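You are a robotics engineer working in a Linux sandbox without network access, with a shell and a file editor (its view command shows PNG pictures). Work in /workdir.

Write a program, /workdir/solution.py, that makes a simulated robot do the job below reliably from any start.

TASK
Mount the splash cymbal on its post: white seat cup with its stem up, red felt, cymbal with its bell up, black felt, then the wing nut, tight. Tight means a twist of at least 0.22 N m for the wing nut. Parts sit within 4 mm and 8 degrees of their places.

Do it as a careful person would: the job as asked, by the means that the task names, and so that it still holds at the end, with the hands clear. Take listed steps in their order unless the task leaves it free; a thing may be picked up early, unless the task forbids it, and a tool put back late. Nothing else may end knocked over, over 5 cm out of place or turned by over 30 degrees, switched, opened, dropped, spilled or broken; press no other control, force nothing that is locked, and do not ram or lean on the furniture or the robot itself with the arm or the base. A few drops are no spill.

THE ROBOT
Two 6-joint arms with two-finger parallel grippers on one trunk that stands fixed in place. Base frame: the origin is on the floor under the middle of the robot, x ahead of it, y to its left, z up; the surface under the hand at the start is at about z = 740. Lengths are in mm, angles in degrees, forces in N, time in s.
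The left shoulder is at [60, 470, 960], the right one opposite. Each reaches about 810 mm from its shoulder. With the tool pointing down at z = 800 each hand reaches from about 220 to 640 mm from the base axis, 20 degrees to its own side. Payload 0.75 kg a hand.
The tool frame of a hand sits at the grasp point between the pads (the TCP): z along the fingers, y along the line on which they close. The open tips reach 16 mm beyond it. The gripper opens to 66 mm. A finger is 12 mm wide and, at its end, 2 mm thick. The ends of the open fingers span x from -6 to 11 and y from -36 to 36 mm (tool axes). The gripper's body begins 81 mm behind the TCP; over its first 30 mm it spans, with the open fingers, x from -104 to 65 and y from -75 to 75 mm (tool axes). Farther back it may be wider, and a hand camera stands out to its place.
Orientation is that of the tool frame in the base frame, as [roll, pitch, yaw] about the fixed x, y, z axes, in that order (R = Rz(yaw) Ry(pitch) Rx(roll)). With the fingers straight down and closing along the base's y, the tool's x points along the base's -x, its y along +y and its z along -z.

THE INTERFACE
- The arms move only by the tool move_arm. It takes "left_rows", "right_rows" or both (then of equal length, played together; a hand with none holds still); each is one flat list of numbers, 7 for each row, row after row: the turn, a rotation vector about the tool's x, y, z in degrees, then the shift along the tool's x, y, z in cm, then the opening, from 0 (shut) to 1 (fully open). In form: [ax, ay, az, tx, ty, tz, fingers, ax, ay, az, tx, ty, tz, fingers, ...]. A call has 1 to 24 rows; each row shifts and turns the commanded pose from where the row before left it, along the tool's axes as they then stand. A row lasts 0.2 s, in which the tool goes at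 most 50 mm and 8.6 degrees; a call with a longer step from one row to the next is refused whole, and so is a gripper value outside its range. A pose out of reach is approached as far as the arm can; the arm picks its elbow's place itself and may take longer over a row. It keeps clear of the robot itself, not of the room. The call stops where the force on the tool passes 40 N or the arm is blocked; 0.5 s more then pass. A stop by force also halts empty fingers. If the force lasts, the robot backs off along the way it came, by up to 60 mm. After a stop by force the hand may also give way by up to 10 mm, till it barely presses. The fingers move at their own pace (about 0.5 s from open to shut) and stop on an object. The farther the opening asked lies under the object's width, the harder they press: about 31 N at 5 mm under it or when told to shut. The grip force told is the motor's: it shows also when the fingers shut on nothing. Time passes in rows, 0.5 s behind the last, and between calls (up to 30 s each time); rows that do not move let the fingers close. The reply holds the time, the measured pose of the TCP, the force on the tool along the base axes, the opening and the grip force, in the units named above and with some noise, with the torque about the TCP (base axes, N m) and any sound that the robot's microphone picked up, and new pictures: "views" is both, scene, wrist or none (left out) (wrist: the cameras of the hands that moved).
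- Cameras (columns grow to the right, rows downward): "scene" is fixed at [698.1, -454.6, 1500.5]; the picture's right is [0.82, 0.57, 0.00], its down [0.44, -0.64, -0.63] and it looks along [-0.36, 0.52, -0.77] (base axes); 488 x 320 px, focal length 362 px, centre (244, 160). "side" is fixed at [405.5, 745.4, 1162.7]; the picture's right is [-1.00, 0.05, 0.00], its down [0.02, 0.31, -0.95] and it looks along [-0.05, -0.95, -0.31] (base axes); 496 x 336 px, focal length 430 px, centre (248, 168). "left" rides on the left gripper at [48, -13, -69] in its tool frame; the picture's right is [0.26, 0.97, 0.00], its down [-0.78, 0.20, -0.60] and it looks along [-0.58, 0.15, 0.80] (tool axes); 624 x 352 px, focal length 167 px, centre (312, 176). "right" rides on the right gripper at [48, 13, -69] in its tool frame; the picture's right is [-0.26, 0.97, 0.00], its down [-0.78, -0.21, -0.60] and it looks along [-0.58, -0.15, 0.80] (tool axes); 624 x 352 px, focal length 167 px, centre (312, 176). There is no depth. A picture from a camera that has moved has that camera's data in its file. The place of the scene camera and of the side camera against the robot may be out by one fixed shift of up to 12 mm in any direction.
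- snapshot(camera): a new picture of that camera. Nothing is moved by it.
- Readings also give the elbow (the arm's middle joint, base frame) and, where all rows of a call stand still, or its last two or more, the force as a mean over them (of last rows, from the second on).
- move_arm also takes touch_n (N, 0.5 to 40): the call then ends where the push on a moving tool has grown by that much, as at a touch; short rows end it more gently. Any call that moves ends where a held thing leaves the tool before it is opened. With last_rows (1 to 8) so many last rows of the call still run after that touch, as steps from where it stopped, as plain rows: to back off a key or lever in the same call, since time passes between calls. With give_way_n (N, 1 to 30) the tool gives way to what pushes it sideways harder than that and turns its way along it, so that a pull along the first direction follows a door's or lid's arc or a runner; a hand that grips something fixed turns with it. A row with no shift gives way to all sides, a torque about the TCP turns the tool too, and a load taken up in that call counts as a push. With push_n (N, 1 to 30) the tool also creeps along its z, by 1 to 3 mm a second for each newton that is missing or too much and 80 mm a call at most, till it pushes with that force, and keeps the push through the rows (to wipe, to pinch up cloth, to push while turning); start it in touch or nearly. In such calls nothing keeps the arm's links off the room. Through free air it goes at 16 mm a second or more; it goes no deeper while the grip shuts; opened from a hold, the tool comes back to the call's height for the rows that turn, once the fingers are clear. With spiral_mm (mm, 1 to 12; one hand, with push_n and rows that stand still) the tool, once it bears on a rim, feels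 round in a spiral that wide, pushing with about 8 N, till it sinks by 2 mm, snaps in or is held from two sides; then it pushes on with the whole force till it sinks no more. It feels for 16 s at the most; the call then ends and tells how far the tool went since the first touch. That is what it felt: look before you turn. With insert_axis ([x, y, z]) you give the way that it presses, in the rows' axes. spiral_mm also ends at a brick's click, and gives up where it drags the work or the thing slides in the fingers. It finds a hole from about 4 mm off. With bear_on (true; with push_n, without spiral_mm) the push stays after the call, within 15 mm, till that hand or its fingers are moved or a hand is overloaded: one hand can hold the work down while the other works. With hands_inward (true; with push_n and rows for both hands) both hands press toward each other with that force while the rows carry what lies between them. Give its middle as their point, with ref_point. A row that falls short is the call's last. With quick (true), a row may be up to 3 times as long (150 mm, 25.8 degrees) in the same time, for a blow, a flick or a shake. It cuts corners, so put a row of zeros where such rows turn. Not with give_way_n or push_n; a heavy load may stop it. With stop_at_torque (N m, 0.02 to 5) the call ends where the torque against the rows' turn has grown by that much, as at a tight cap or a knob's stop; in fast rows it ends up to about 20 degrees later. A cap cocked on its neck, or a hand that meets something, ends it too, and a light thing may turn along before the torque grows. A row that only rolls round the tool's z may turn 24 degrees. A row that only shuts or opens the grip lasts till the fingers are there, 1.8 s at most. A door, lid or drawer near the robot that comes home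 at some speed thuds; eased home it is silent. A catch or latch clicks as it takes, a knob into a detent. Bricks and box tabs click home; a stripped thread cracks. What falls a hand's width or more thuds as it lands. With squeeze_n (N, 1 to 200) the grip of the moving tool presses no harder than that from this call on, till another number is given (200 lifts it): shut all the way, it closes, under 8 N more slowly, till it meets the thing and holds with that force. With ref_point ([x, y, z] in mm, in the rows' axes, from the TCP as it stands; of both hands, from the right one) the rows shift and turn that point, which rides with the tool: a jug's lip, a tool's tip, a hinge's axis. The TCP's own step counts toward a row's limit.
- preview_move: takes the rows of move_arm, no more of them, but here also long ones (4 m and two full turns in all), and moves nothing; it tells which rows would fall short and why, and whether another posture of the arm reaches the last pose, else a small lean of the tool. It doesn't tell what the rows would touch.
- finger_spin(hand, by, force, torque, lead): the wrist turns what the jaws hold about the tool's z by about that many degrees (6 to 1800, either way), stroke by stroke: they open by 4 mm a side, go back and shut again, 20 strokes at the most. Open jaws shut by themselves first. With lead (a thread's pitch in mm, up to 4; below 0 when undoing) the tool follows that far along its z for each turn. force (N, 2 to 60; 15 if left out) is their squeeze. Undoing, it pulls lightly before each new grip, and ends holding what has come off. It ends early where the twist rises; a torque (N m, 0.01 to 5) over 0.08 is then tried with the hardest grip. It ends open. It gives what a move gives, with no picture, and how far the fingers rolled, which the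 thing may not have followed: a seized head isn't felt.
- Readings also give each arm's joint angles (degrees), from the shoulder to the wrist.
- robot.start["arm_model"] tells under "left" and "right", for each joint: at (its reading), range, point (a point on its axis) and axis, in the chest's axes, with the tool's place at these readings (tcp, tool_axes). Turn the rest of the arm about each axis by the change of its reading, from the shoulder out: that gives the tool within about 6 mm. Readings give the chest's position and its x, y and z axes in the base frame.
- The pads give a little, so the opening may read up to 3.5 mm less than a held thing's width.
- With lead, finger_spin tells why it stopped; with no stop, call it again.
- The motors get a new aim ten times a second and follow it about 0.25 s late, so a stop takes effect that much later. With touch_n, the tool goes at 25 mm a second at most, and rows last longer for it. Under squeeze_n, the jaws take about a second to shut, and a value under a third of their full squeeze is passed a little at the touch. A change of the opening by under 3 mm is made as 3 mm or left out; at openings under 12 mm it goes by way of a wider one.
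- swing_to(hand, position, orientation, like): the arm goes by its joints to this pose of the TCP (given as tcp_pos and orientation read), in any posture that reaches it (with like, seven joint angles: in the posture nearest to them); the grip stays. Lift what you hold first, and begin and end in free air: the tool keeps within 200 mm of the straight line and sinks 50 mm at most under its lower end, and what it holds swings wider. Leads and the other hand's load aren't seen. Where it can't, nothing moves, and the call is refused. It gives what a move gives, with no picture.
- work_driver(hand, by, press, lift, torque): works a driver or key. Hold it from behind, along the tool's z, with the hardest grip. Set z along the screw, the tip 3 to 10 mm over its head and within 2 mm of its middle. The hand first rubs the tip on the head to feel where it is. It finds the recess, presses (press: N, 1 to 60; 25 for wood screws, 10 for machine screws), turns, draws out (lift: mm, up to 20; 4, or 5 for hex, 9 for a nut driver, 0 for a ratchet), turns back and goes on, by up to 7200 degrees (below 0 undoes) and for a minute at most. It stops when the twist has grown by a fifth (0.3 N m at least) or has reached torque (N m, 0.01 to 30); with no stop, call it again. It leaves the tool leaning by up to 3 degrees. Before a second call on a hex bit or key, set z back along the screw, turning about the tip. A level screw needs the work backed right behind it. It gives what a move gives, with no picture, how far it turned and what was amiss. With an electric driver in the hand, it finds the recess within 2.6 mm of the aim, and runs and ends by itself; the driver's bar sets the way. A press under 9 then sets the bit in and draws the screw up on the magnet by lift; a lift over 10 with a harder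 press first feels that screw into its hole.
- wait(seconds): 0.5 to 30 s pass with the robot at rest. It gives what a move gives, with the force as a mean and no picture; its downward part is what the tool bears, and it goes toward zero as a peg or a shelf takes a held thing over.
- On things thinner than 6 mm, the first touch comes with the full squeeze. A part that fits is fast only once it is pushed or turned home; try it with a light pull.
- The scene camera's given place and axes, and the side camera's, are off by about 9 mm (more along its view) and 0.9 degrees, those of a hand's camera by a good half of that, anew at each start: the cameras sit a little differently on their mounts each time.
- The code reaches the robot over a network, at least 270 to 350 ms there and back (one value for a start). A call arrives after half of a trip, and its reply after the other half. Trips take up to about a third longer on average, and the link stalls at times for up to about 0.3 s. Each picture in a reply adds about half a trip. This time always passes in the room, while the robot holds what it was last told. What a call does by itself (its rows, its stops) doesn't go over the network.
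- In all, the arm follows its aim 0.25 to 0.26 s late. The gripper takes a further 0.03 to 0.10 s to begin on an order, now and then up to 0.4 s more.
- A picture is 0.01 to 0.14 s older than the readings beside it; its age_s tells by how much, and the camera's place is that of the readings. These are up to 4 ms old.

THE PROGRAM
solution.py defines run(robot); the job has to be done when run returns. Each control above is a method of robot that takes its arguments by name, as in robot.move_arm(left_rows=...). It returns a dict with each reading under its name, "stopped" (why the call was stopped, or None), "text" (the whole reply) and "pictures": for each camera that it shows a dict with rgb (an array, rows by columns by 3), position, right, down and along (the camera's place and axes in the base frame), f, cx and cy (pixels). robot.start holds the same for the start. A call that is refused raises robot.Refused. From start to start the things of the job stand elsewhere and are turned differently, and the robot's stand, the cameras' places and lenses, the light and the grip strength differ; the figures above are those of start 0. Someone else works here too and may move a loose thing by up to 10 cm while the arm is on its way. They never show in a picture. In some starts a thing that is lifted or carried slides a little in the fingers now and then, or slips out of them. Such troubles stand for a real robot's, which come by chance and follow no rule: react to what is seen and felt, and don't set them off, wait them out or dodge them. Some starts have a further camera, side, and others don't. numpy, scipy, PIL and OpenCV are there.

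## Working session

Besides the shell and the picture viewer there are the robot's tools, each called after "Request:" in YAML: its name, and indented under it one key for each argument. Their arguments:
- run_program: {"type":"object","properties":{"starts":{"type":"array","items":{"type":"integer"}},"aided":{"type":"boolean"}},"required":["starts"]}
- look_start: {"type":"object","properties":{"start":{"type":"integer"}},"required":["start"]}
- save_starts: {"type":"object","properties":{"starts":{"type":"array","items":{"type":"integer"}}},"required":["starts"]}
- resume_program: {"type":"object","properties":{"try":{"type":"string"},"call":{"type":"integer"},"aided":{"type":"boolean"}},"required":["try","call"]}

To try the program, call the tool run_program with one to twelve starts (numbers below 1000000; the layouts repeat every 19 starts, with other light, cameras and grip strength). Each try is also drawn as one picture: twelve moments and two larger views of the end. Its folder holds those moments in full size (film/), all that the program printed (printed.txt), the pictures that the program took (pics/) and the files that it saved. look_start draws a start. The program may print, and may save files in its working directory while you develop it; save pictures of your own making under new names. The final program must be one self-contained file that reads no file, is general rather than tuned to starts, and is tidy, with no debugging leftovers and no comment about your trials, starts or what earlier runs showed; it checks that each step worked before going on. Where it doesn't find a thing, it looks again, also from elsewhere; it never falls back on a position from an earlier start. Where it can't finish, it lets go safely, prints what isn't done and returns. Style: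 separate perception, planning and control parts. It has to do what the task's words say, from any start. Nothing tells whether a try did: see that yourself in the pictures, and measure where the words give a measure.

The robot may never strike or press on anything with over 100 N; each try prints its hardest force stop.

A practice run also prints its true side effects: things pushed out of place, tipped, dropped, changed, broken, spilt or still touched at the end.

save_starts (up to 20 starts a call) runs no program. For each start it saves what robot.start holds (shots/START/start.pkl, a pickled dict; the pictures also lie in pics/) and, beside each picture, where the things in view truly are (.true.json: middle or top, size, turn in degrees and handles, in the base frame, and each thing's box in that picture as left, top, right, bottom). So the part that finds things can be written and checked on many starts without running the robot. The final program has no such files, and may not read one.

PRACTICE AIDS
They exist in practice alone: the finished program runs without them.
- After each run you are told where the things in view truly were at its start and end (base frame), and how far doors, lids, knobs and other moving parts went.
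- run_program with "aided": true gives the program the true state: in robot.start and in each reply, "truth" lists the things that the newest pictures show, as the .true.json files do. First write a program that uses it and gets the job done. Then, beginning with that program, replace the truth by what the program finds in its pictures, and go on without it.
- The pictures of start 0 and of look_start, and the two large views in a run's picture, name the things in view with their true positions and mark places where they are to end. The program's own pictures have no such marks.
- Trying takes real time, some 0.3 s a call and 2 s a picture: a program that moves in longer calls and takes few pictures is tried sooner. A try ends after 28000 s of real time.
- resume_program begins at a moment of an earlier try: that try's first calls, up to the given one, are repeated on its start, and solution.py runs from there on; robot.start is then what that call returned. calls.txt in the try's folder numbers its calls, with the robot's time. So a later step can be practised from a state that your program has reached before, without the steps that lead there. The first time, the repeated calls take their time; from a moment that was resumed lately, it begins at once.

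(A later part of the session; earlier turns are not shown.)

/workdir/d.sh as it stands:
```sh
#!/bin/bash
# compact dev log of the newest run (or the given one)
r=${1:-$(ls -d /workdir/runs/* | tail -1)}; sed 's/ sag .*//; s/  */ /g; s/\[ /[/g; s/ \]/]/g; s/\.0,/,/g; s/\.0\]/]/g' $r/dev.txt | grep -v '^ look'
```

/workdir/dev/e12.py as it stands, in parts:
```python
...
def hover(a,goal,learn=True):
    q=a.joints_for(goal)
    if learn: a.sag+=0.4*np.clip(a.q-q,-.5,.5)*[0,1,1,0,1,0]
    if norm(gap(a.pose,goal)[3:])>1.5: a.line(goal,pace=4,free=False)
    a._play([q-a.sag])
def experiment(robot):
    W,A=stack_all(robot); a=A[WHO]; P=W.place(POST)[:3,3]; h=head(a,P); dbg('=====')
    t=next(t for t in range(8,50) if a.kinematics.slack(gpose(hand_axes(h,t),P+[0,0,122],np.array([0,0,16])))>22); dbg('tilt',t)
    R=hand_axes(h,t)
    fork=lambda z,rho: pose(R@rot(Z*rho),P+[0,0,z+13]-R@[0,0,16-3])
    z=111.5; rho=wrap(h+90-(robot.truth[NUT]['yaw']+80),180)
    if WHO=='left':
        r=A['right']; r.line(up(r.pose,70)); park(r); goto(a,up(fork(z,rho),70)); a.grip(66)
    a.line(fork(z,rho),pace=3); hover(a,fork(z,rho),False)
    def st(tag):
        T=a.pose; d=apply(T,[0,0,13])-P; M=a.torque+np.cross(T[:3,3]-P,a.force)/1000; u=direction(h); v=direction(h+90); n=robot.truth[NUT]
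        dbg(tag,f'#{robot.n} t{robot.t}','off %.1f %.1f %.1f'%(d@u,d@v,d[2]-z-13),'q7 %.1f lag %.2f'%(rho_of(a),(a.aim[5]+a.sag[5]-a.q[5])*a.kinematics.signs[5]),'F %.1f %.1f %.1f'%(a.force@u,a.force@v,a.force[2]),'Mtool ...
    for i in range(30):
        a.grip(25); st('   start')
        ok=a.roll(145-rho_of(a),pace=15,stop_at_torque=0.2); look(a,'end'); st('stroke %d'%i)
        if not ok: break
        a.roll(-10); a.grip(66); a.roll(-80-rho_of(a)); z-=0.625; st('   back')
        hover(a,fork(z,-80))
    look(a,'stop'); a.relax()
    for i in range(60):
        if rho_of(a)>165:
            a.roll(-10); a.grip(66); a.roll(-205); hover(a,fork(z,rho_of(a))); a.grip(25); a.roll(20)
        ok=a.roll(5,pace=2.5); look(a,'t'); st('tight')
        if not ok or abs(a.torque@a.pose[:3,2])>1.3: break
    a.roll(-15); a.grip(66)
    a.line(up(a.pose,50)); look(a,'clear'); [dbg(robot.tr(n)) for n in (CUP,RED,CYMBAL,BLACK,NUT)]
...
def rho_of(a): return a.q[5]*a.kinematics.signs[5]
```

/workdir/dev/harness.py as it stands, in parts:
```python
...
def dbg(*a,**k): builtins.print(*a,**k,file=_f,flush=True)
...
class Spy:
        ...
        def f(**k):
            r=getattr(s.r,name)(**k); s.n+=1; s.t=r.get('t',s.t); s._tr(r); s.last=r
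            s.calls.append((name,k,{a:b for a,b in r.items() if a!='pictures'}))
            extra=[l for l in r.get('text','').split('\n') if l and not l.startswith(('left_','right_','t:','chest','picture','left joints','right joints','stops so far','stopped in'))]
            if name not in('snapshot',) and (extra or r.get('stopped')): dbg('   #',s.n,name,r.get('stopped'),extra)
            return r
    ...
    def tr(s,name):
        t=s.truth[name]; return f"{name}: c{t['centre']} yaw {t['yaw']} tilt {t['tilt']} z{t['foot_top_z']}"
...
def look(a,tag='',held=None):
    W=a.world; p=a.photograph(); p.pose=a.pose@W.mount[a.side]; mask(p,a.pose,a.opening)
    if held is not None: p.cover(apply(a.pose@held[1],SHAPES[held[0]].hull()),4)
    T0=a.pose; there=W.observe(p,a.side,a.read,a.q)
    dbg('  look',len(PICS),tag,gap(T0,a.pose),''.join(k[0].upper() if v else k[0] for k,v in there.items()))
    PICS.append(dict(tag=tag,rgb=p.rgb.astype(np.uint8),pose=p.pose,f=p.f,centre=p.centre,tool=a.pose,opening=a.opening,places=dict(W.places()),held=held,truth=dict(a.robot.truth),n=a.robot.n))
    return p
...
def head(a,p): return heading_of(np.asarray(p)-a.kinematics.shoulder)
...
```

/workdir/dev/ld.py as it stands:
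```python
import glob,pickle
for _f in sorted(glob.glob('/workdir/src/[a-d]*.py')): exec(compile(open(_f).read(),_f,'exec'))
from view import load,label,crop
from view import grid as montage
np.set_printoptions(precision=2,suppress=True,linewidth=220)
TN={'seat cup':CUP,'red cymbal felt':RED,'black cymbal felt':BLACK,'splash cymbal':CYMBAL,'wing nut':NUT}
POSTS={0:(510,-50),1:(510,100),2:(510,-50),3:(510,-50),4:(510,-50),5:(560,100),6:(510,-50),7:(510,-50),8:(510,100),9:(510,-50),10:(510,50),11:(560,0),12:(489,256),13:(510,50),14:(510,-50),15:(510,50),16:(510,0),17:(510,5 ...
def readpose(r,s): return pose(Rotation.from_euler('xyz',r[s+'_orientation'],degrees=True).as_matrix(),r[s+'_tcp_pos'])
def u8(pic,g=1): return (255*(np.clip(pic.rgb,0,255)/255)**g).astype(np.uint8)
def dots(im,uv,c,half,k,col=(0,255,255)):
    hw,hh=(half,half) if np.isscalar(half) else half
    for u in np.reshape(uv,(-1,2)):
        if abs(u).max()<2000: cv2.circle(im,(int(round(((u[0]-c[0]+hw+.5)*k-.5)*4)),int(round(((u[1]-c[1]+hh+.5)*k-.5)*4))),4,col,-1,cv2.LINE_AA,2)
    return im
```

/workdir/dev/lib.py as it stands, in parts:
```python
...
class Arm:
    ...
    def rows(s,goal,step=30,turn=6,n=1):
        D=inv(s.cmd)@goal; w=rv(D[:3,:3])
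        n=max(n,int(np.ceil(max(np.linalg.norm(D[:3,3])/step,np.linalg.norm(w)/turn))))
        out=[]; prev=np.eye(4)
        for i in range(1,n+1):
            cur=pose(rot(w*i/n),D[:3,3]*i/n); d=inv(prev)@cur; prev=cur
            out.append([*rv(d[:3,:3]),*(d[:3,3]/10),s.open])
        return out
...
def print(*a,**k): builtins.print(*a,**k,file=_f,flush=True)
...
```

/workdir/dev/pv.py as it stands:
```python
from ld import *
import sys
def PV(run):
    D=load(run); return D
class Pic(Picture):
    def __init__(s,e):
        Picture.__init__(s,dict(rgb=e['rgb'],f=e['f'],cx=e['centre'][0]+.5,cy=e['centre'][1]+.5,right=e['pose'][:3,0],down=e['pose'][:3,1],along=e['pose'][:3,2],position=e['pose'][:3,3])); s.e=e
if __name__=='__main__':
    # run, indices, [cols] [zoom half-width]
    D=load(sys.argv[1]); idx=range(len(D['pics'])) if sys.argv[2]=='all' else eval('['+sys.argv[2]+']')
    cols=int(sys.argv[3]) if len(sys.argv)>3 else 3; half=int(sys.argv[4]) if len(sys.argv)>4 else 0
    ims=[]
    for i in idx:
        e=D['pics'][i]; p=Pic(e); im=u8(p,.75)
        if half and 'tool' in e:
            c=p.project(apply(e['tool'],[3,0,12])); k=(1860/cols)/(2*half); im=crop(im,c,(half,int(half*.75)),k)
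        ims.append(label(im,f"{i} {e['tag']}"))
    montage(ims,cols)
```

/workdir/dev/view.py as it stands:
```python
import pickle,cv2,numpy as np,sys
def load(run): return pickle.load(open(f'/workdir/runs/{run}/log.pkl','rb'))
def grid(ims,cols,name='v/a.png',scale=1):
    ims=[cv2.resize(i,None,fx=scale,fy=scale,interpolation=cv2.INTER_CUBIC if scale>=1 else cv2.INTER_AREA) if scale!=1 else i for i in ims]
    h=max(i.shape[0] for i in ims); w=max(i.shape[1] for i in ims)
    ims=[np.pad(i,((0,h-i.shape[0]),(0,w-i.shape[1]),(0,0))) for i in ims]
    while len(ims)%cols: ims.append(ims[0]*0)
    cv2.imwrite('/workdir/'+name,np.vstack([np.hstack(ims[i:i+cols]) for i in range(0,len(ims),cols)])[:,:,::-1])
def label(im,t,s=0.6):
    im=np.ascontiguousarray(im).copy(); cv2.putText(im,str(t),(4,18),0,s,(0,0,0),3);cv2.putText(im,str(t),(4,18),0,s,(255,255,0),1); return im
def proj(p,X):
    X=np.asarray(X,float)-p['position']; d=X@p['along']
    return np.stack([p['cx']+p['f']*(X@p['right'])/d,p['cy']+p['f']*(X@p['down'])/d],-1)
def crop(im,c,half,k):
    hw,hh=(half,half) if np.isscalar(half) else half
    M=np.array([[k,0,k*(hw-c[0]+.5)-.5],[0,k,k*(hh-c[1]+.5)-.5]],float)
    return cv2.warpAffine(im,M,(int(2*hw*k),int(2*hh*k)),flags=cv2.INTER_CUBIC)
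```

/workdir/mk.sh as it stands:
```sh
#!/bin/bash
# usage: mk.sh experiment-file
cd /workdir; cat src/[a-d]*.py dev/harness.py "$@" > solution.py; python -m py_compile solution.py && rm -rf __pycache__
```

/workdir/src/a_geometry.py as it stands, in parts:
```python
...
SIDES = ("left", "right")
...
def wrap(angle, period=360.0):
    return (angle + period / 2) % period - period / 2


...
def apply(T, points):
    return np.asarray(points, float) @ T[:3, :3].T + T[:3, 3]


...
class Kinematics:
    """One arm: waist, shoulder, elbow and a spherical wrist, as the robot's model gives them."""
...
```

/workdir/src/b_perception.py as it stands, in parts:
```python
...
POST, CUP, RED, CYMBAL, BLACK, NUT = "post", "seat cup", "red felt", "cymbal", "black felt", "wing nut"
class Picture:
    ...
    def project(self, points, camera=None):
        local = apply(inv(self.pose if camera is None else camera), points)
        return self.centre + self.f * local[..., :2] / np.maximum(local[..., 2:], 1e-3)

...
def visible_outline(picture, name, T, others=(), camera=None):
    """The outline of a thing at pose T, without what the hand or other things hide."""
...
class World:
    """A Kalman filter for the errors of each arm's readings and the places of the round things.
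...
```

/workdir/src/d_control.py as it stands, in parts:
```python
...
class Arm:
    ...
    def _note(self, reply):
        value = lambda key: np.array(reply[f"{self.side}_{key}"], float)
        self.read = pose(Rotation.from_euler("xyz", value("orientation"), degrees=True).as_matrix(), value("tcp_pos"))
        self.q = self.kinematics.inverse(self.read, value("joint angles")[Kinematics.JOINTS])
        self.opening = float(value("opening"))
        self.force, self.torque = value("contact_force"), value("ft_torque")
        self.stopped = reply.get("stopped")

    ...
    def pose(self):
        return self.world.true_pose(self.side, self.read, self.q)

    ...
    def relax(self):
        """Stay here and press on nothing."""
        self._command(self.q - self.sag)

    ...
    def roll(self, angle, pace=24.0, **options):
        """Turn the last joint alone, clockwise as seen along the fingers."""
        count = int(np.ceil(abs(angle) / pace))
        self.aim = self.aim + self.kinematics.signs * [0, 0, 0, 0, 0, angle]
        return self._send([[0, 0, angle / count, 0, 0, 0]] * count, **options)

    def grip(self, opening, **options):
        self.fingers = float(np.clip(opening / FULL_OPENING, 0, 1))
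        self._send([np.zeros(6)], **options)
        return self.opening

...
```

```bash
cd /workdir; python - <<'E'
s=open('dev/e12.py').read()
i=s.index("    for i in range(30):"); j=s.index("    a.roll(-15); a.grip(66)")
s=s[:i]+'''    limit=0.2; stops=0
    for i in range(22):
        a.grip(25)
        for k in range(12):
            if rho_of(a)>143: break
            ok=a.roll(145-rho_of(a),pace=15 if i<12 else 5,stop_at_torque=limit); why=a.stopped; look(a,'end'); st('stroke %d lim %.2f'%(i,limit))
            if not ok and 'torque' in why:
                limit+=0.1; a.roll(-4)
                if limit>1.25: break
        if limit>1.25: break
        a.roll(-10); a.grip(66); a.roll(-80-rho_of(a)); z=max(103,z-0.625)
        hover(a,fork(z,-80))
'''+s[j:]
open('dev/e12.py','w').write(s)
E
./mk.sh dev/prim.py dev/e12.py
```

```text
(no output)
```

Request:
run_program:
  starts: [29]
  aided: true

```text
start 29: the program ran to its end; ended at 587 s after 354 calls; force stops 0; side effects: none; picture: runs/020_start29/film.png
truly, at the start (base frame, mm): seat cup middle [475.0, -29.0, 756.0], turned -168.0 degrees; red cymbal felt middle [437.0, -123.0, 746.0], turned 44.0 degrees; splash cymbal middle [386.0, 237.0, 794.0], turned -105.0 degrees; black cymbal felt middle [518.0, -148.0, 746.0], turned -63.0 degrees; wing nut middle [357.0, -26.0, 750.0], turned 26.0 degrees; cymbal rest middle [386.0, 237.0, 775.0], turned -105.0 degrees; brass base plate middle [450.0, -365.0, 761.0], turned -90.0 degrees; pickup cover middle [555.0, -365.0, 748.0], turned -93.0 degrees
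truly, at the end (base frame, mm): seat cup middle [510.0, 50.0, 826.0], turned -173.0 degrees; red cymbal felt middle [510.0, 49.0, 824.0], turned 47.0 degrees; splash cymbal middle [509.0, 50.0, 822.0], turned -85.0 degrees; black cymbal felt middle [511.0, 49.0, 837.0], turned -40.0 degrees; wing nut middle [510.0, 50.0, 856.0], turned 35.0 degrees; cymbal rest middle [386.0, 238.0, 775.0], turned -105.0 degrees; amplifier leaflet middle [696.0, 270.0, 873.0], turned 90.0 degrees; brass base plate middle [450.0, -365.0, 761.0], turned -90.0 degrees; white spacer middle [430.0, -505.0, 747.0], turned -90.0 degrees; pickup leaflet middle [724.0, -280.0, 873.0], turned -90.0 degrees; pickup cover middle [555.0, -365.0, 748.0], turned -93.0 degrees; power tube middle [915.0, -27.0, 794.0], turned 90.0 degrees; rectifier tube middle [915.0, -85.0, 788.0], turned 90.0 degrees
```

```bash
cd /workdir; ./d.sh | sed -n '/=====/,$p' | sed 's/ #[0-9]* t[0-9.]*//; s/ Mrod [-0-9.]*//; s/; the commanded pose is now the measured one//; s/move_arm stopped in//' | cut -c1-130 | tail -n +12| head -50
```

```text
stroke 9 lim 0.20 off 0.2 -0.9 -1.2 q7 144.9 lag 0.19 F -3.3 -0.2 0.2 Mtool -0.04 op 25.2 nut -144.0 105.0 0
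stroke 10 lim 0.20 off -0.0 -1.5 0.6 q7 144.3 lag 0.60 F 1.9 -0.3 1.4 Mtool -0.06 op 24.8 nut 36.0 105.0 0
stroke 11 lim 0.20 off 0.4 0.8 -3.3 q7 144.6 lag 0.42 F 4.0 0.4 6.0 Mtool -0.04 op 25.2 nut -145.0 104.0 0
 # 292  row 4 (left hand): the torque grew by the amount asked []
stroke 12 lim 0.20 off -0.3 -2.5 -0.3 q7 47.8 lag 0.27 F 4.2 0.5 0.5 Mtool -0.05 op 34.4 nut 131.0 104.0 0
 # 295  row 6 (left hand): the torque grew by the amount asked []
stroke 12 lim 0.30 off -0.9 -1.9 0.7 q7 64.2 lag 0.10 F -6.9 -0.3 -1.1 Mtool 0.06 op 24.0 nut 119.0 104.0 0
 # 298  row 5 (left hand): the torque grew by the amount asked []
stroke 12 lim 0.40 off -0.0 -2.1 -1.5 q7 70.2 lag 0.25 F 4.6 0.3 1.2 Mtool 0.00 op 24.0 nut 111.0 104.0 0
stroke 12 lim 0.50 off 0.0 -1.0 -1.3 q7 144.4 lag 1.13 F 0.6 0.4 2.2 Mtool -0.13 op 24.4 nut 35.0 103.0 0
 # 309  row 15 (left hand): the torque grew by the amount asked []
stroke 13 lim 0.50 off 2.1 3.3 13.3 q7 -20.0 lag 0.17 F -4.1 0.9 -1.1 Mtool -0.13 op 25.6 nut 35.0 104.0 0
 # 312  row 4 (left hand): the torque grew by the amount asked []
stroke 13 lim 0.60 off 1.5 4.0 13.9 q7 -16.9 lag 0.23 F -3.6 0.9 -1.6 Mtool -0.01 op 25.6 nut 35.0 104.0 0
stroke 13 lim 0.70 off 1.9 4.7 12.4 q7 144.4 lag 0.41 F -1.2 -0.7 -0.1 Mtool -0.02 op 25.6 nut 35.0 104.0 0
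 # 324  row 14 (left hand): the torque grew by the amount asked []
stroke 14 lim 0.70 off 2.7 -1.3 9.0 q7 -23.6 lag 0.02 F -5.2 -1.8 -6.7 Mtool -0.35 op 27.2 nut 35.0 103.0 0
 # 327  row 3 (left hand): the torque grew by the amount asked []
stroke 14 lim 0.80 off 2.7 -1.7 9.2 q7 -28.2 lag 0.20 F -5.4 -0.5 -5.6 Mtool -0.46 op 23.2 nut 35.0 103.0 0
 # 330  row 5 (left hand): the torque grew by the amount asked []
stroke 14 lim 0.90 off 2.9 -0.1 8.7 q7 -23.0 lag 0.10 F -1.2 -1.2 -4.9 Mtool -0.28 op 27.6 nut 35.0 103.0 0
 # 333  row 4 (left hand): the torque grew by the amount asked []
stroke 14 lim 1.00 off 2.8 4.2 9.4 q7 -21.4 lag 0.04 F -6.6 -0.1 -2.4 Mtool -0.14 op 26.0 nut 35.0 103.0 0
 # 336  row 4 (left hand): the torque grew by the amount asked []
stroke 14 lim 1.10 off 2.3 6.4 9.4 q7 -18.3 lag 0.19 F -9.1 0.1 -1.7 Mtool -0.04 op 25.6 nut 35.0 104.0 0
stroke 14 lim 1.20 off 2.7 6.0 9.5 q7 144.1 lag 1.05 F -8.1 -0.6 2.0 Mtool -0.16 op 26.0 nut 35.0 103.0 0
 # 348  row 14 (left hand): the torque grew by the amount asked []
stroke 15 lim 1.20 off 3.0 -2.4 4.0 q7 -25.6 lag 0.23 F 2.5 -0.1 3.8 Mtool -0.60 op 27.2 nut 35.0 103.0 0
 # 350  row 1 (left hand): the held thing left the tool []
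seat cup: c[510, 50, 826] yaw -173.0 tilt 0 z[810, 842]
red felt: c[510, 49, 824] yaw 47.0 tilt 0 z[818, 830]
cymbal: c[509, 50, 822] yaw -85.0 tilt 0 z[812, 832]
black felt: c[511, 49, 837] yaw -40.0 tilt 0 z[831, 843]
wing nut: c[510, 50, 856] yaw 35.0 tilt 0 z[843, 869]
```

```bash
cd /workdir/dev; python pv.py 020_start29 '*[len(D["pics"])-k for k in (15,14,12,11,10,7,5,3,2)]' 3 70
```

```text
(no output)
```

View /workdir/v/a.png

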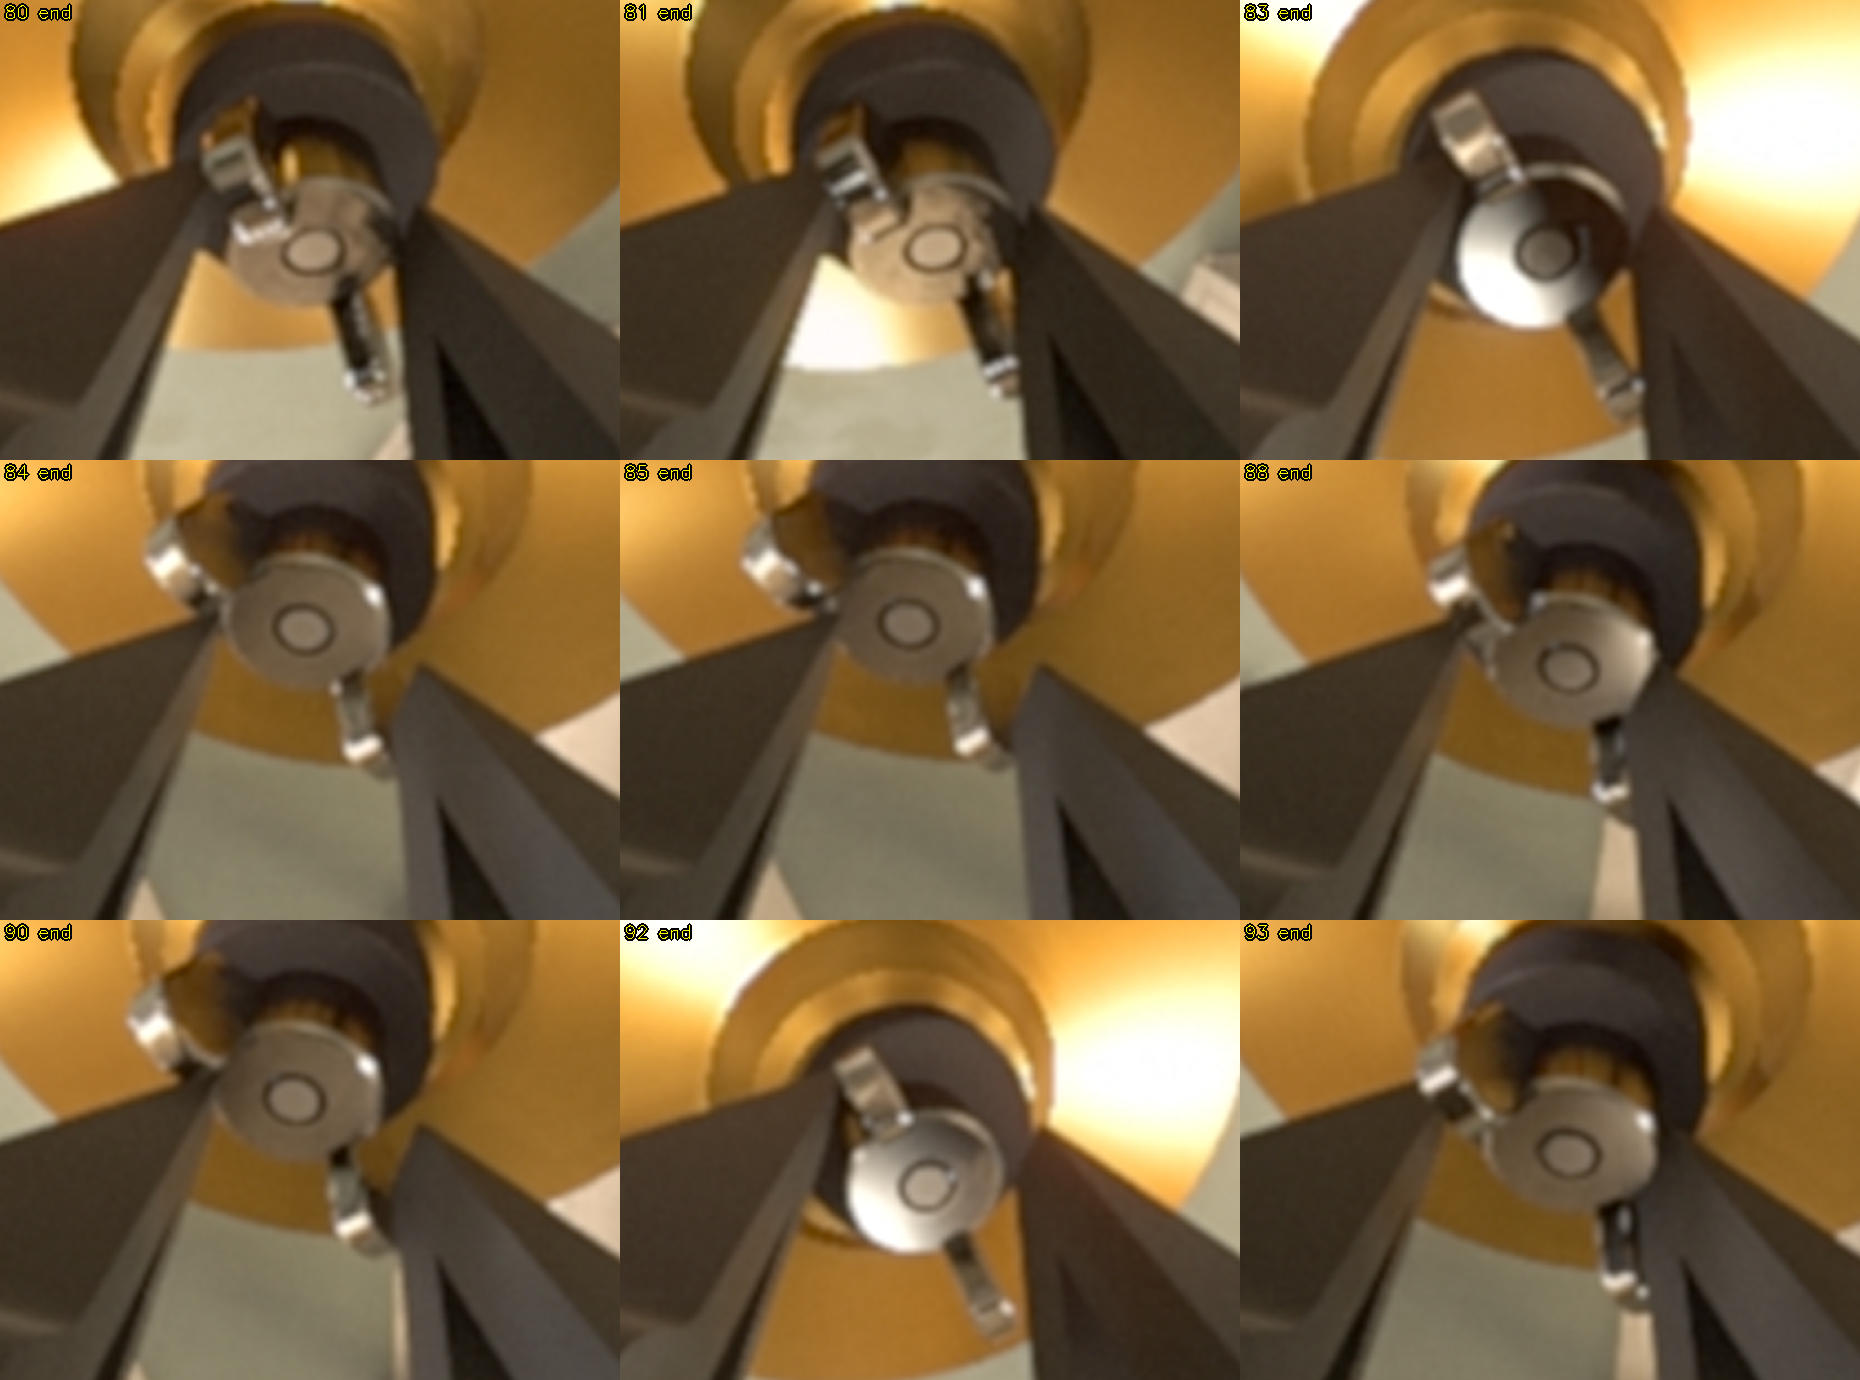

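```bash
cd /workdir; python - <<'E'
s=open('dev/e12.py').read()
i=s.index("    limit=0.2; stops=0"); j=s.index("    a.roll(-15); a.grip(66)")
s=s[:i]+'''    for i in range(12):
        a.grip(25); ok=a.roll(145-rho_of(a),pace=15,stop_at_torque=0.3); look(a,'end'); st('stroke %d'%i)
        a.roll(-10); a.grip(66); a.roll(-80-rho_of(a)); z=max(103,z-0.625)
        hover(a,fork(z-3,-80))
    for k in range(4):
        look(a,'o'); rho=wrap(h+90-(robot.truth[NUT]['yaw']+90)+60,180)-60
        a.roll(rho-rho_of(a)); hover(a,fork(z-3,rho)); a.grip(0,squeeze_n=200); st('shut'); out=[]
        for i in range(24):
            ok=a.roll(5,pace=2.5); look(a,'t'); M=a.torque@a.pose[:3,2]
            out.append('%d/%d:%.2f(%.1f)%.0f%s'%(rho_of(a),robot.truth[NUT]['yaw'],M,(a.aim[5]+a.sag[5]-a.q[5])*a.kinematics.signs[5],a.opening,'' if ok else '!'))
            if M<-1.0: break
        dbg(' '.join(out)); st('end')
        a.relax(); a.grip(66)
        if M<-1.0: break
'''+s[j:]
open('dev/e13.py','w').write(s)
E
./mk.sh dev/prim.py dev/e13.py
```

```text
(no output)
```

Request:
run_program:
  starts: [29]
  aided: true

```text
start 29: the program ran to its end; ended at 647 s after 489 calls; force stops 0; side effects: none; picture: runs/021_start29/film.png
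truly, at the start (base frame, mm): seat cup middle [475.0, -29.0, 756.0], turned -168.0 degrees; red cymbal felt middle [437.0, -123.0, 746.0], turned 44.0 degrees; splash cymbal middle [386.0, 237.0, 794.0], turned -105.0 degrees; black cymbal felt middle [518.0, -148.0, 746.0], turned -63.0 degrees; wing nut middle [357.0, -26.0, 750.0], turned 26.0 degrees; cymbal rest middle [386.0, 237.0, 775.0], turned -105.0 degrees; brass base plate middle [450.0, -365.0, 761.0], turned -90.0 degrees; pickup cover middle [555.0, -365.0, 748.0], turned -93.0 degrees
truly, at the end (base frame, mm):
```

```bash
cd /workdir; ./d.sh | sed -n '/=====/,$p' | sed 's/ #[0-9]* t[0-9.]*//; s/ Mrod [-0-9.]*//; s/; the commanded pose is now the measured one//; s/move_arm stopped in//' | cut -c1-700 | tail -n +13| head -50
```

```text
stroke 10 off -0.3 2.8 -3.8 q7 144.8 lag 0.29 F -4.4 0.0 -0.3 Mtool -0.01 op 25.6 nut -128.0 75.0 10
stroke 11 off 0.5 1.6 -4.0 q7 145.2 lag -0.04 F 4.5 0.3 1.0 Mtool 0.02 op 25.6 nut -128.0 75.0 10
shut off -0.2 0.6 -4.5 q7 -92.9 lag -0.06 F -1.5 0.4 -2.1 Mtool 0.01 op 9.2 nut -128.0 75.0 10
-89/-128:-0.17(1.1)10 -84/-128:-0.33(1.2)9 -79/-128:-0.34(1.1)9 -74/-128:-0.24(1.4)9 -69/-128:-0.24(1.2)9 -63/-128:-0.25(1.0)9 -58/-128:-0.25(0.7)9 -53/-128:-0.30(0.9)9 -48/-128:-0.25(1.0)9 -44/-128:-0.24(1.0)9 -38/-128:-0.21(0.9)9 -33/-128:-0.18(0.9)8 -28/-128:-0.21(0.7)8 -23/-128:-0.21(0.6)8 -18/-128:-0.19(1.0)8 -13/-128:-0.17(0.6)8 -8/-128:-0.17(0.4)8 -3/-128:-0.10(0.7)7 1/-128:-0.10(0.7)7 5/-128:-0.27(1.1)7 10/-128:-0.36(1.4)7 15/-128:-0.29(1.2)8 20/-128:-0.30(1.2)8 26/-128:-0.25(1.0)8
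end off -0.4 -1.3 -4.3 q7 26.0 lag 1.00 F 1.7 -0.3 1.6 Mtool -0.25 op 8.0 nut -128.0 75.0 10
shut off -0.3 -0.5 -2.2 q7 -92.8 lag -0.15 F 4.7 0.1 7.8 Mtool -0.00 op 8.4 nut -128.0 75.0 10
-89/-128:-0.27(1.1)9 -84/-128:-0.28(1.3)9 -79/-128:-0.32(1.3)9 -74/-128:-0.29(1.1)9 -69/-128:-0.22(1.3)9 -63/-128:-0.19(0.8)9 -58/-128:-0.16(0.5)8 -53/-128:-0.26(0.8)8 -48/-128:-0.24(1.0)8 -44/-128:-0.25(1.2)8 -38/-128:-0.19(0.9)8 -33/-128:-0.21(0.9)8 -28/-128:-0.17(0.7)8 -24/-128:-0.21(1.0)8 -19/-128:-0.21(1.0)8 -13/-128:-0.19(0.9)8 -8/-128:-0.17(0.5)8 -3/-128:-0.16(0.9)7 1/-128:-0.13(0.9)7 5/-128:-0.31(1.2)7 10/-128:-0.30(1.4)7 15/-128:-0.33(1.3)8 20/-128:-0.26(1.2)8 25/-128:-0.23(1.3)8
end off -0.1 -1.4 -1.9 q7 25.8 lag 1.25 F 4.1 -0.3 3.5 Mtool -0.23 op 7.6 nut -128.0 75.0 10
shut off -0.1 -0.8 -3.4 q7 -93.1 lag 0.15 F -3.3 -0.5 -0.5 Mtool -0.04 op 8.8 nut -128.0 75.0 10
-88/-128:-0.21(0.7)9 -84/-128:-0.27(1.3)9 -79/-128:-0.31(1.2)9 -74/-128:-0.27(1.1)9 -68/-128:-0.23(0.8)9 -63/-128:-0.17(0.8)9 -58/-128:-0.17(0.9)9 -54/-128:-0.26(1.2)9 -49/-128:-0.28(1.0)8 -43/-128:-0.19(0.8)8 -38/-128:-0.20(0.8)8 -34/-128:-0.20(1.0)8 -28/-128:-0.15(0.6)8 -23/-128:-0.18(1.0)8 -19/-128:-0.22(1.1)8 -13/-128:-0.14(0.7)8 -8/-128:-0.16(0.8)8 -3/-128:-0.11(0.5)7 1/-128:-0.12(0.7)7 5/-128:-0.32(1.2)7 10/-128:-0.29(1.5)7 15/-128:-0.32(1.4)8 20/-128:-0.27(1.2)8 25/-128:-0.29(1.1)8
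end off -0.6 -1.1 -3.2 q7 25.9 lag 1.10 F 2.5 -0.5 1.7 Mtool -0.29 op 8.0 nut -128.0 75.0 10
shut off -0.4 -0.3 -2.5 q7 -93.1 lag 0.10 F -1.6 -0.8 0.3 Mtool 0.02 op 8.8 nut -128.0 75.0 10
-88/-128:-0.16(0.9)9 -84/-128:-0.29(1.2)9 -79/-128:-0.29(1.1)9 -74/-128:-0.25(1.2)9 -68/-128:-0.20(0.9)9 -63/-128:-0.20(1.0)9 -58/-128:-0.18(0.9)9 -54/-128:-0.27(1.1)8 -49/-128:-0.26(1.1)8 -43/-128:-0.26(0.9)8 -39/-128:-0.17(1.2)8 -33/-128:-0.19(0.7)8 -28/-128:-0.13(0.6)8 -23/-128:-0.21(1.0)8 -19/-128:-0.21(1.1)8 -13/-128:-0.16(0.8)8 -8/-128:-0.20(0.7)8 -3/-128:-0.17(0.7)7 1/-128:-0.14(0.7)7 5/-128:-0.31(1.2)7 10/-128:-0.30(1.4)7 15/-128:-0.31(1.2)8 20/-128:-0.30(1.3)8 26/-128:-0.20(1.0)8
end off -0.1 -1.3 -2.2 q7 26.1 lag 0.95 F 3.1 -1.0 1.5 Mtool -0.20 op 7.6 nut -128.0 75.0 10
seat cup: c[510, 50, 826] yaw -166.0 tilt 0 z[810, 842]
red felt: c[511, 50, 824] yaw 50.0 tilt 0 z[818, 830]
cymbal: c[510, 49, 822] yaw -84.0 tilt 0 z[812, 832]
black felt: c[392, -20, 746] yaw -160.0 tilt 180 z[740, 752]
wing nut: c[542, 82, 832] yaw -128.0 tilt 10 z[815, 849]
```

```bash
cd /workdir; ./d.sh | sed -n '1,/=====/p' | sed 's/ M \[.*\] op/ op/; s/ aim-q.*//; s/; the commanded pose is now the measured one//; s/move_arm stopped in//' | cut -c1-170 | tail -n 48 | head -44
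```

```text
cymbal: c[510, 52, 840] yaw -84.0 tilt 11 z[813, 867]
#97 t152.8 down l p [493.2 111.23 836.43] F [-2.3 1.1 1.] op 1.2
 w [-0.37 0.16 99.41]
cymbal: c[509, 51, 831] yaw -84.0 tilt 10 z[804, 857]
#100 t155.2 down l p [493.98 110.52 831.15] F [-3.7 1.2 1.5] op 1.2
 w [0.3 -0.59 94.04]
cymbal: c[510, 50, 825] yaw -84.0 tilt 10 z[799, 852]
#103 t157.5 open l p [495.37 110.58 831.18] F [-1.8 1. 1.9] op 48.0
cymbal: c[510, 50, 822] yaw -84.0 tilt 0 z[812, 832]
cymbal: c[510, 50, 822] yaw -84.0 tilt 0 z[812, 832]
tilt 31
#117 t181.1 down r p [515.38 -150.43 760.83] miss [0.33 -0.01 -0.39 0.94 0.17 0.47] F [-2.6 -1.6 2.3] op 62.8
#118 t184.7 grip r p [516.07 -149.34 761.12] miss [0.49 -0.13 -0.15 1.63 1.25 0.76] F [-3.6 -1. 0.9] op 34.4
#119 t186.3 lift r p [515.19 -149.85 800.11] F [1.3 1.1 -3.] op 33.2
 held black felt [-0.66 -2.26 -0. 2.89 0.66 -2.15] 0.63 at [520.17 -147.77 776.99] axis [-1.98 0.7 57.26] black felt: c[517, -149, 785] yaw -63.0 tilt 0 z[779, 791]
 held black felt [3.72 0.26 0. 1.36 1.69 -1.79] 0.7 at [510.4 49.93 864.29] axis [0.61 -3.25 57.2] black felt: c[506, 46, 874] yaw -49.0 tilt 3 z[867, 881]
#125 t195.6 near r p [505.26 46.38 885.9] F [-5.1 -6.1 -0.5] op 33.2
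 w [0.21 -0.18 120.7]
#126 t197.4 down r p [505.14 47.36 877.27] F [4.2 5.2 3.3] op 32.8
 w [0.32 0.89 112.14]
#127 t198.9 open r p [505.34 47.76 879.39] F [2.1 1.4 -0.1] op 60.0
black felt: c[500, 42, 850] yaw -53.0 tilt 90 z[832, 868]
black felt: c[500, 42, 850] yaw -53.0 tilt 90 z[832, 868]
#138 t215.1 down r p [365.56 -39.93 758.29] miss [0.18 -0.06 0.07 1.14 1.29 0.62] F [-1. -2.5 0.8] op 64.0
#139 t216.8 grip r p [365.87 -39.72 758.21] F [-1.5 -2.1 1.9] op 45.6
wing nut: c[359, -24, 751] yaw 29.0 tilt 89 z[740, 762]
wing nut: c[357, -27, 899] yaw 29.0 tilt 90 z[888, 910]
wing nut: c[405, -60, 772] yaw -170.0 tilt 11 z[755, 790]
#146 t231.2 set r p [403.75 -63.9 773.73] miss [0.13 -0.02 0.06 2.71 2.04 2.49] F [-2.1 -1.6 3.2] op 45.6
wing nut: c[405, -59, 755] yaw -170.0 tilt 11 z[737, 772]
wing nut: c[408, -61, 753] yaw -169.0 tilt 0 z[740, 765]
wing nut: c[408, -61, 753] yaw -169.0 tilt 0 z[740, 765]
#157 t248.0 down r p [405.16 -61.42 761.39] miss [0.06 -0.2 0.07 1.04 0.33 0.1] F [-0.7 -2.5 1.1] op 45.6
#158 t249.3 grip r p [405.84 -60.31 760.89] F [-1.1 -1.9 1.8] op 20.0
wing nut: c[408, -59, 753] yaw -169.0 tilt 0 z[740, 766]
wing nut: c[405, -61, 912] yaw -170.0 tilt 1 z[899, 925] [405.35 -60.64 899.39]
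wing nut: c[510, 49, 879] yaw -131.0 tilt 1 z[866, 892] [0.1 -0.88 126.34]
#165 t259.3 near r p [508.45 49.65 885.99] F [-3.4 -3.4 1.5] op 20.0
 w [0.29 1.57 125.12]
#166 t261.6 touch r p [509.95 50.82 883.96] F [0.1 2. 7.8] op 20.0
 w [2.06 2.9 123.14]
wing nut: c[512, 52, 876] yaw -132.0 tilt 1 z[863, 889]
 # 168  row 4 (right hand): it sank and bears again, or is held from two sides ['the right tool went since the first touch: [2.6, 1.6, -6.8]']
#169 t270.1 spiral r p [513.02 52.91 880.] F [-3.8 -4.1 -1.1] op 20.0
```

```bash
cd /workdir; grep -n 'stroke 11' runs/020_start29/dev.txt | cut -c1-80; sed -n '283,293p' runs/020_start29/calls.txt; cd dev; python - <<'E'
from ld import *
D=load('020_start29')
for i in range(283,293):
    n,k,r=D['calls'][i-1]; rows=np.array(k.get('left_rows',np.zeros(7))).reshape(-1,7); print(i,n,rows[:,:6].sum(0).round(1),rows[-1,6],r.get('left_joint angles'))
E
cd ..; cat > dev/e14.py <<'E'
class Bare(Arm):
    def __init__(s,robot,side,W,start):
        s.robot,s.side,s.world=robot,side,W; s.kinematics=W.kinematics[side]; s._note(robot.start); s.sag=np.array([0,1.4,.3,0,0,0]); s.aim=s.q-s.sag; s.fingers=s.opening/66
def rho_of(a): return a.q[5]*a.kinematics.signs[5]
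def experiment(robot):
    S=pickle.load(open('/workdir/runs/020_start29/log.pkl','rb'))['start']
    K={s:Kinematics(S['arm_model'][s],np.array([0,0,960.])) for s in SIDES}; W=World(K); a=Bare(robot,'left',W,S)
    def yaw(): robot.snapshot(camera='left'); return robot.truth[NUT]['yaw']
    a.relax(); T0=a.pose; h=head(a,T0[:3,3]); dbg('=====',h)
    for k in range(4):
        rho=wrap(h+90-(yaw()+90)+60,180)-60
        a.roll(rho-rho_of(a)); a.grip(0,squeeze_n=200); out=[]; dbg('shut',a.opening,a.pose[:3,3]-T0[:3,3])
        for i in range(24):
            ok=a.roll(5,pace=2.5); M=a.torque@a.pose[:3,2]
            out.append('%d/%d:%.2f(%.1f)%.0f%s'%(rho_of(a),yaw(),M,(a.aim[5]+a.sag[5]-a.q[5])*a.kinematics.signs[5],a.opening,'' if ok else '!'))
            if M<-1.0: break
        dbg(' '.join(out)); dbg(a.pose[:3,3]-T0[:3,3],robot.tr(NUT))
        a.relax(); a.grip(66)
        if M<-1.0: break
E
./mk.sh dev/prim.py dev/e14.py
```

```text
204:stroke 11 lim 0.20 #284 t471.9 off 0.4 0.8 -3.3 q7 144.6 lag 0.42 F 4.0 0.4 
283 471.9 s move_arm
284 472.3 s snapshot
285 473.5 s move_arm
286 475.3 s move_arm
287 478.0 s move_arm
288 479.4 s move_arm
289 480.4 s move_arm
290 481.7 s move_arm
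291 487.3 s move_arm
292 488.9 s move_arm
293 489.2 s snapshot
283 move_arm [  0.   0. 223.   0.   0.   0.] 0.3787878787878788 [42.3, 55.1, 0.0, 38.8, 0.5, 76.4, -144.4]
284 snapshot [0. 0. 0. 0. 0. 0.] 0.0 None
285 move_arm [  0.   0. -10.   0.   0.   0.] 0.3787878787878788 [42.3, 55.2, 0.0, 38.9, 0.4, 76.2, -135.3]
286 move_arm [0. 0. 0. 0. 0. 0.] 1.0 [42.3, 55.1, 0.0, 39.0, 0.6, 76.2, -135.1]
287 move_arm [   0.     0.  -215.1    0.     0.     0. ] 1.0 [42.3, 55.1, 0.0, 38.7, 0.6, 76.5, 79.8]
288 move_arm [ 0.6  0.1  2.1 -0.1 -0.1 -1. ] 1.0 [42.3, 55.1, 0.0, 39.4, 0.7, 76.4, 78.3]
289 move_arm [-0.6 -0.  -0.1  0.1  0.1  1. ] 1.0 [42.3, 55.1, 0.0, 39.5, 0.7, 76.2, 78.0]
290 move_arm [0. 0. 0. 0. 0. 0.] 0.3787878787878788 [42.3, 55.1, 0.0, 39.3, 0.6, 76.3, 78.0]
291 move_arm [  0.   0. 119.   0.   0.   0.] 0.3787878787878788 [42.5, 55.1, 0.0, 38.9, 0.5, 76.3, -40.4]
292 move_arm [  0.    0.  104.1   0.    0.    0. ] 0.3787878787878788 [42.4, 55.0, 0.0, 38.7, 0.5, 76.3, -47.9]
```

Request:
resume_program:
  try: "020_start29"
  call: 289
  aided: true

```text
start 29: the program ran to its end; ended at 597 s after 124 calls; force stops 0; side effects: none; picture: runs/022_start29/film.png
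truly, at the start (base frame, mm): seat cup middle [475.0, -29.0, 756.0], turned -168.0 degrees; red cymbal felt middle [437.0, -123.0, 746.0], turned 44.0 degrees; splash cymbal middle [386.0, 237.0, 794.0], turned -105.0 degrees; black cymbal felt middle [518.0, -148.0, 746.0], turned -63.0 degrees; wing nut middle [357.0, -26.0, 750.0], turned 26.0 degrees; cymbal rest middle [386.0, 237.0, 775.0], turned -105.0 degrees; brass base plate middle [450.0, -365.0, 761.0], turned -90.0 degrees; pickup cover middle [555.0, -365.0, 748.0], turned -93.0 degrees
truly, at the end (base frame, mm): seat cup middle [510.0, 49.0, 826.0], turned -173.0 degrees; red cymbal felt middle [510.0, 49.0, 824.0], turned 47.0 degrees; splash cymbal middle [509.0, 50.0, 822.0], turned -85.0 degrees; black cymbal felt middle [510.0, 49.0, 837.0], turned -41.0 degrees; wing nut middle [510.0, 50.0, 856.0], turned 27.0 degrees; cymbal rest middle [386.0, 238.0, 775.0], turned -105.0 degrees; amplifier leaflet middle [696.0, 270.0, 873.0], turned 90.0 degrees; brass base plate middle [450.0, -365.0, 761.0], turned -90.0 degrees; white spacer middle [430.0, -505.0, 747.0], turned -90.0 degrees; pickup leaflet middle [724.0, -280.0, 873.0], turned -90.0 degrees; pickup cover middle [555.0, -365.0, 748.0], turned -93.0 degrees
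```

```bash
cd /workdir; ./d.sh | sed 's/; the commanded pose is now the measured one//; s/move_arm stopped in//' | cut -c1-700 | head -30
```

```text
===== -42.44077573926041
shut 21.6 [0.3 -1.5 0.6]
-72/-151:-0.03(0.6)22 -67/-156:-0.06(0.2)22 -63/-161:-0.03(0.6)22 -57/-166:-0.04(0.3)22 -53/-171:-0.03(0.7)21 -47/-176:-0.04(0.6)21 -42/178:-0.06(0.3)21 -37/173:-0.03(0.4)21 -32/169:-0.02(0.4)21 -27/164:-0.01(0.3)21 -22/159:-0.01(0.2)20 -17/155:-0.00(0.3)20 -12/151:-0.05(0.6)20 -7/146:-0.04(0.4)20 -3/143:-0.09(0.6)20 2/138:-0.06(0.5)20 6/135:-0.18(1.2)20 11/132:-0.12(0.8)20 16/128:-0.29(1.6)20 21/124:-0.09(1.1)20 26/119:-0.21(1.0)20 31/114:-0.29(1.3)21 36/109:-0.15(1.1)21 40/105:-0.36(1.7)21
[0.6 0.6 0.7] wing nut: c[510, 50, 856] yaw 105.0 tilt 0 z[844, 869]
shut 20.8 [0.7 0.4 0.2]
-143/103:-0.26(1.2)21 -139/101:-0.20(1.4)21 -133/95:-0.13(0.5)21 -128/92:-0.22(1.2)21 -123/89:-0.25(1.2)22 -118/83:-0.13(0.5)22 -114/80:-0.35(1.6)22 -108/76:-0.11(1.0)22 -103/71:-0.24(0.9)22 -98/65:-0.14(0.7)22 -93/60:-0.04(0.5)22 -88/54:-0.07(0.5)22 -83/49:-0.07(0.5)22 -78/42:-0.03(0.6)22 -74/37:-0.31(1.5)22 -69/33:-0.34(1.3)22 -64/30:-0.23(1.3)22 -59/27:-0.35(1.5)22 -53/27:-0.26(1.2)22 -48/27:-0.20(1.1)22 -43/27:-0.09(0.7)22 -38/27:-0.13(0.8)21 -35/27:-0.66(2.5)22 -30/27:-0.70(2.9)22
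[3.2 -2.1 3.5] wing nut: c[510, 50, 856] yaw 27.0 tilt 0 z[843, 869]
shut 21.2 [1.6 -0.8 2.]
-65/27:-0.28(1.5)21 -60/27:-0.41(1.6)22 -55/27:-0.34(1.4)22 -49/27:-0.21(0.8)21 -45/27:-0.45(1.8)21 -43/27:-1.17(4.8)21
[-2.4 -1.4 1.8] wing nut: c[510, 50, 856] yaw 27.0 tilt 0 z[843, 869]
```

```bash
cd /workdir/dev; python - <<'E'
from pv import *
ims=[]
for run in ('021_start29','020_start29'):
    D=load(run)
    for i,e in enumerate(D['pics']):
        if 'fit' in e and (run[:3]=='021' or e['fit'][0]==BLACK):
            p=Pic(e); name,T=e['fit']; c=p.project(apply(e['tool'],[3,0,12])); half=(58,50); k=4
            im=crop(u8(p,.6),c,half,k); dots(im,p.project(visible_outline(p,name,T)[0]),c,half,k); ims.append(label(im,f"{run[:3]} {i} {e['tag']} {e['opening']}"))
montage(ims,4)
E
```

```text
(no output)
```

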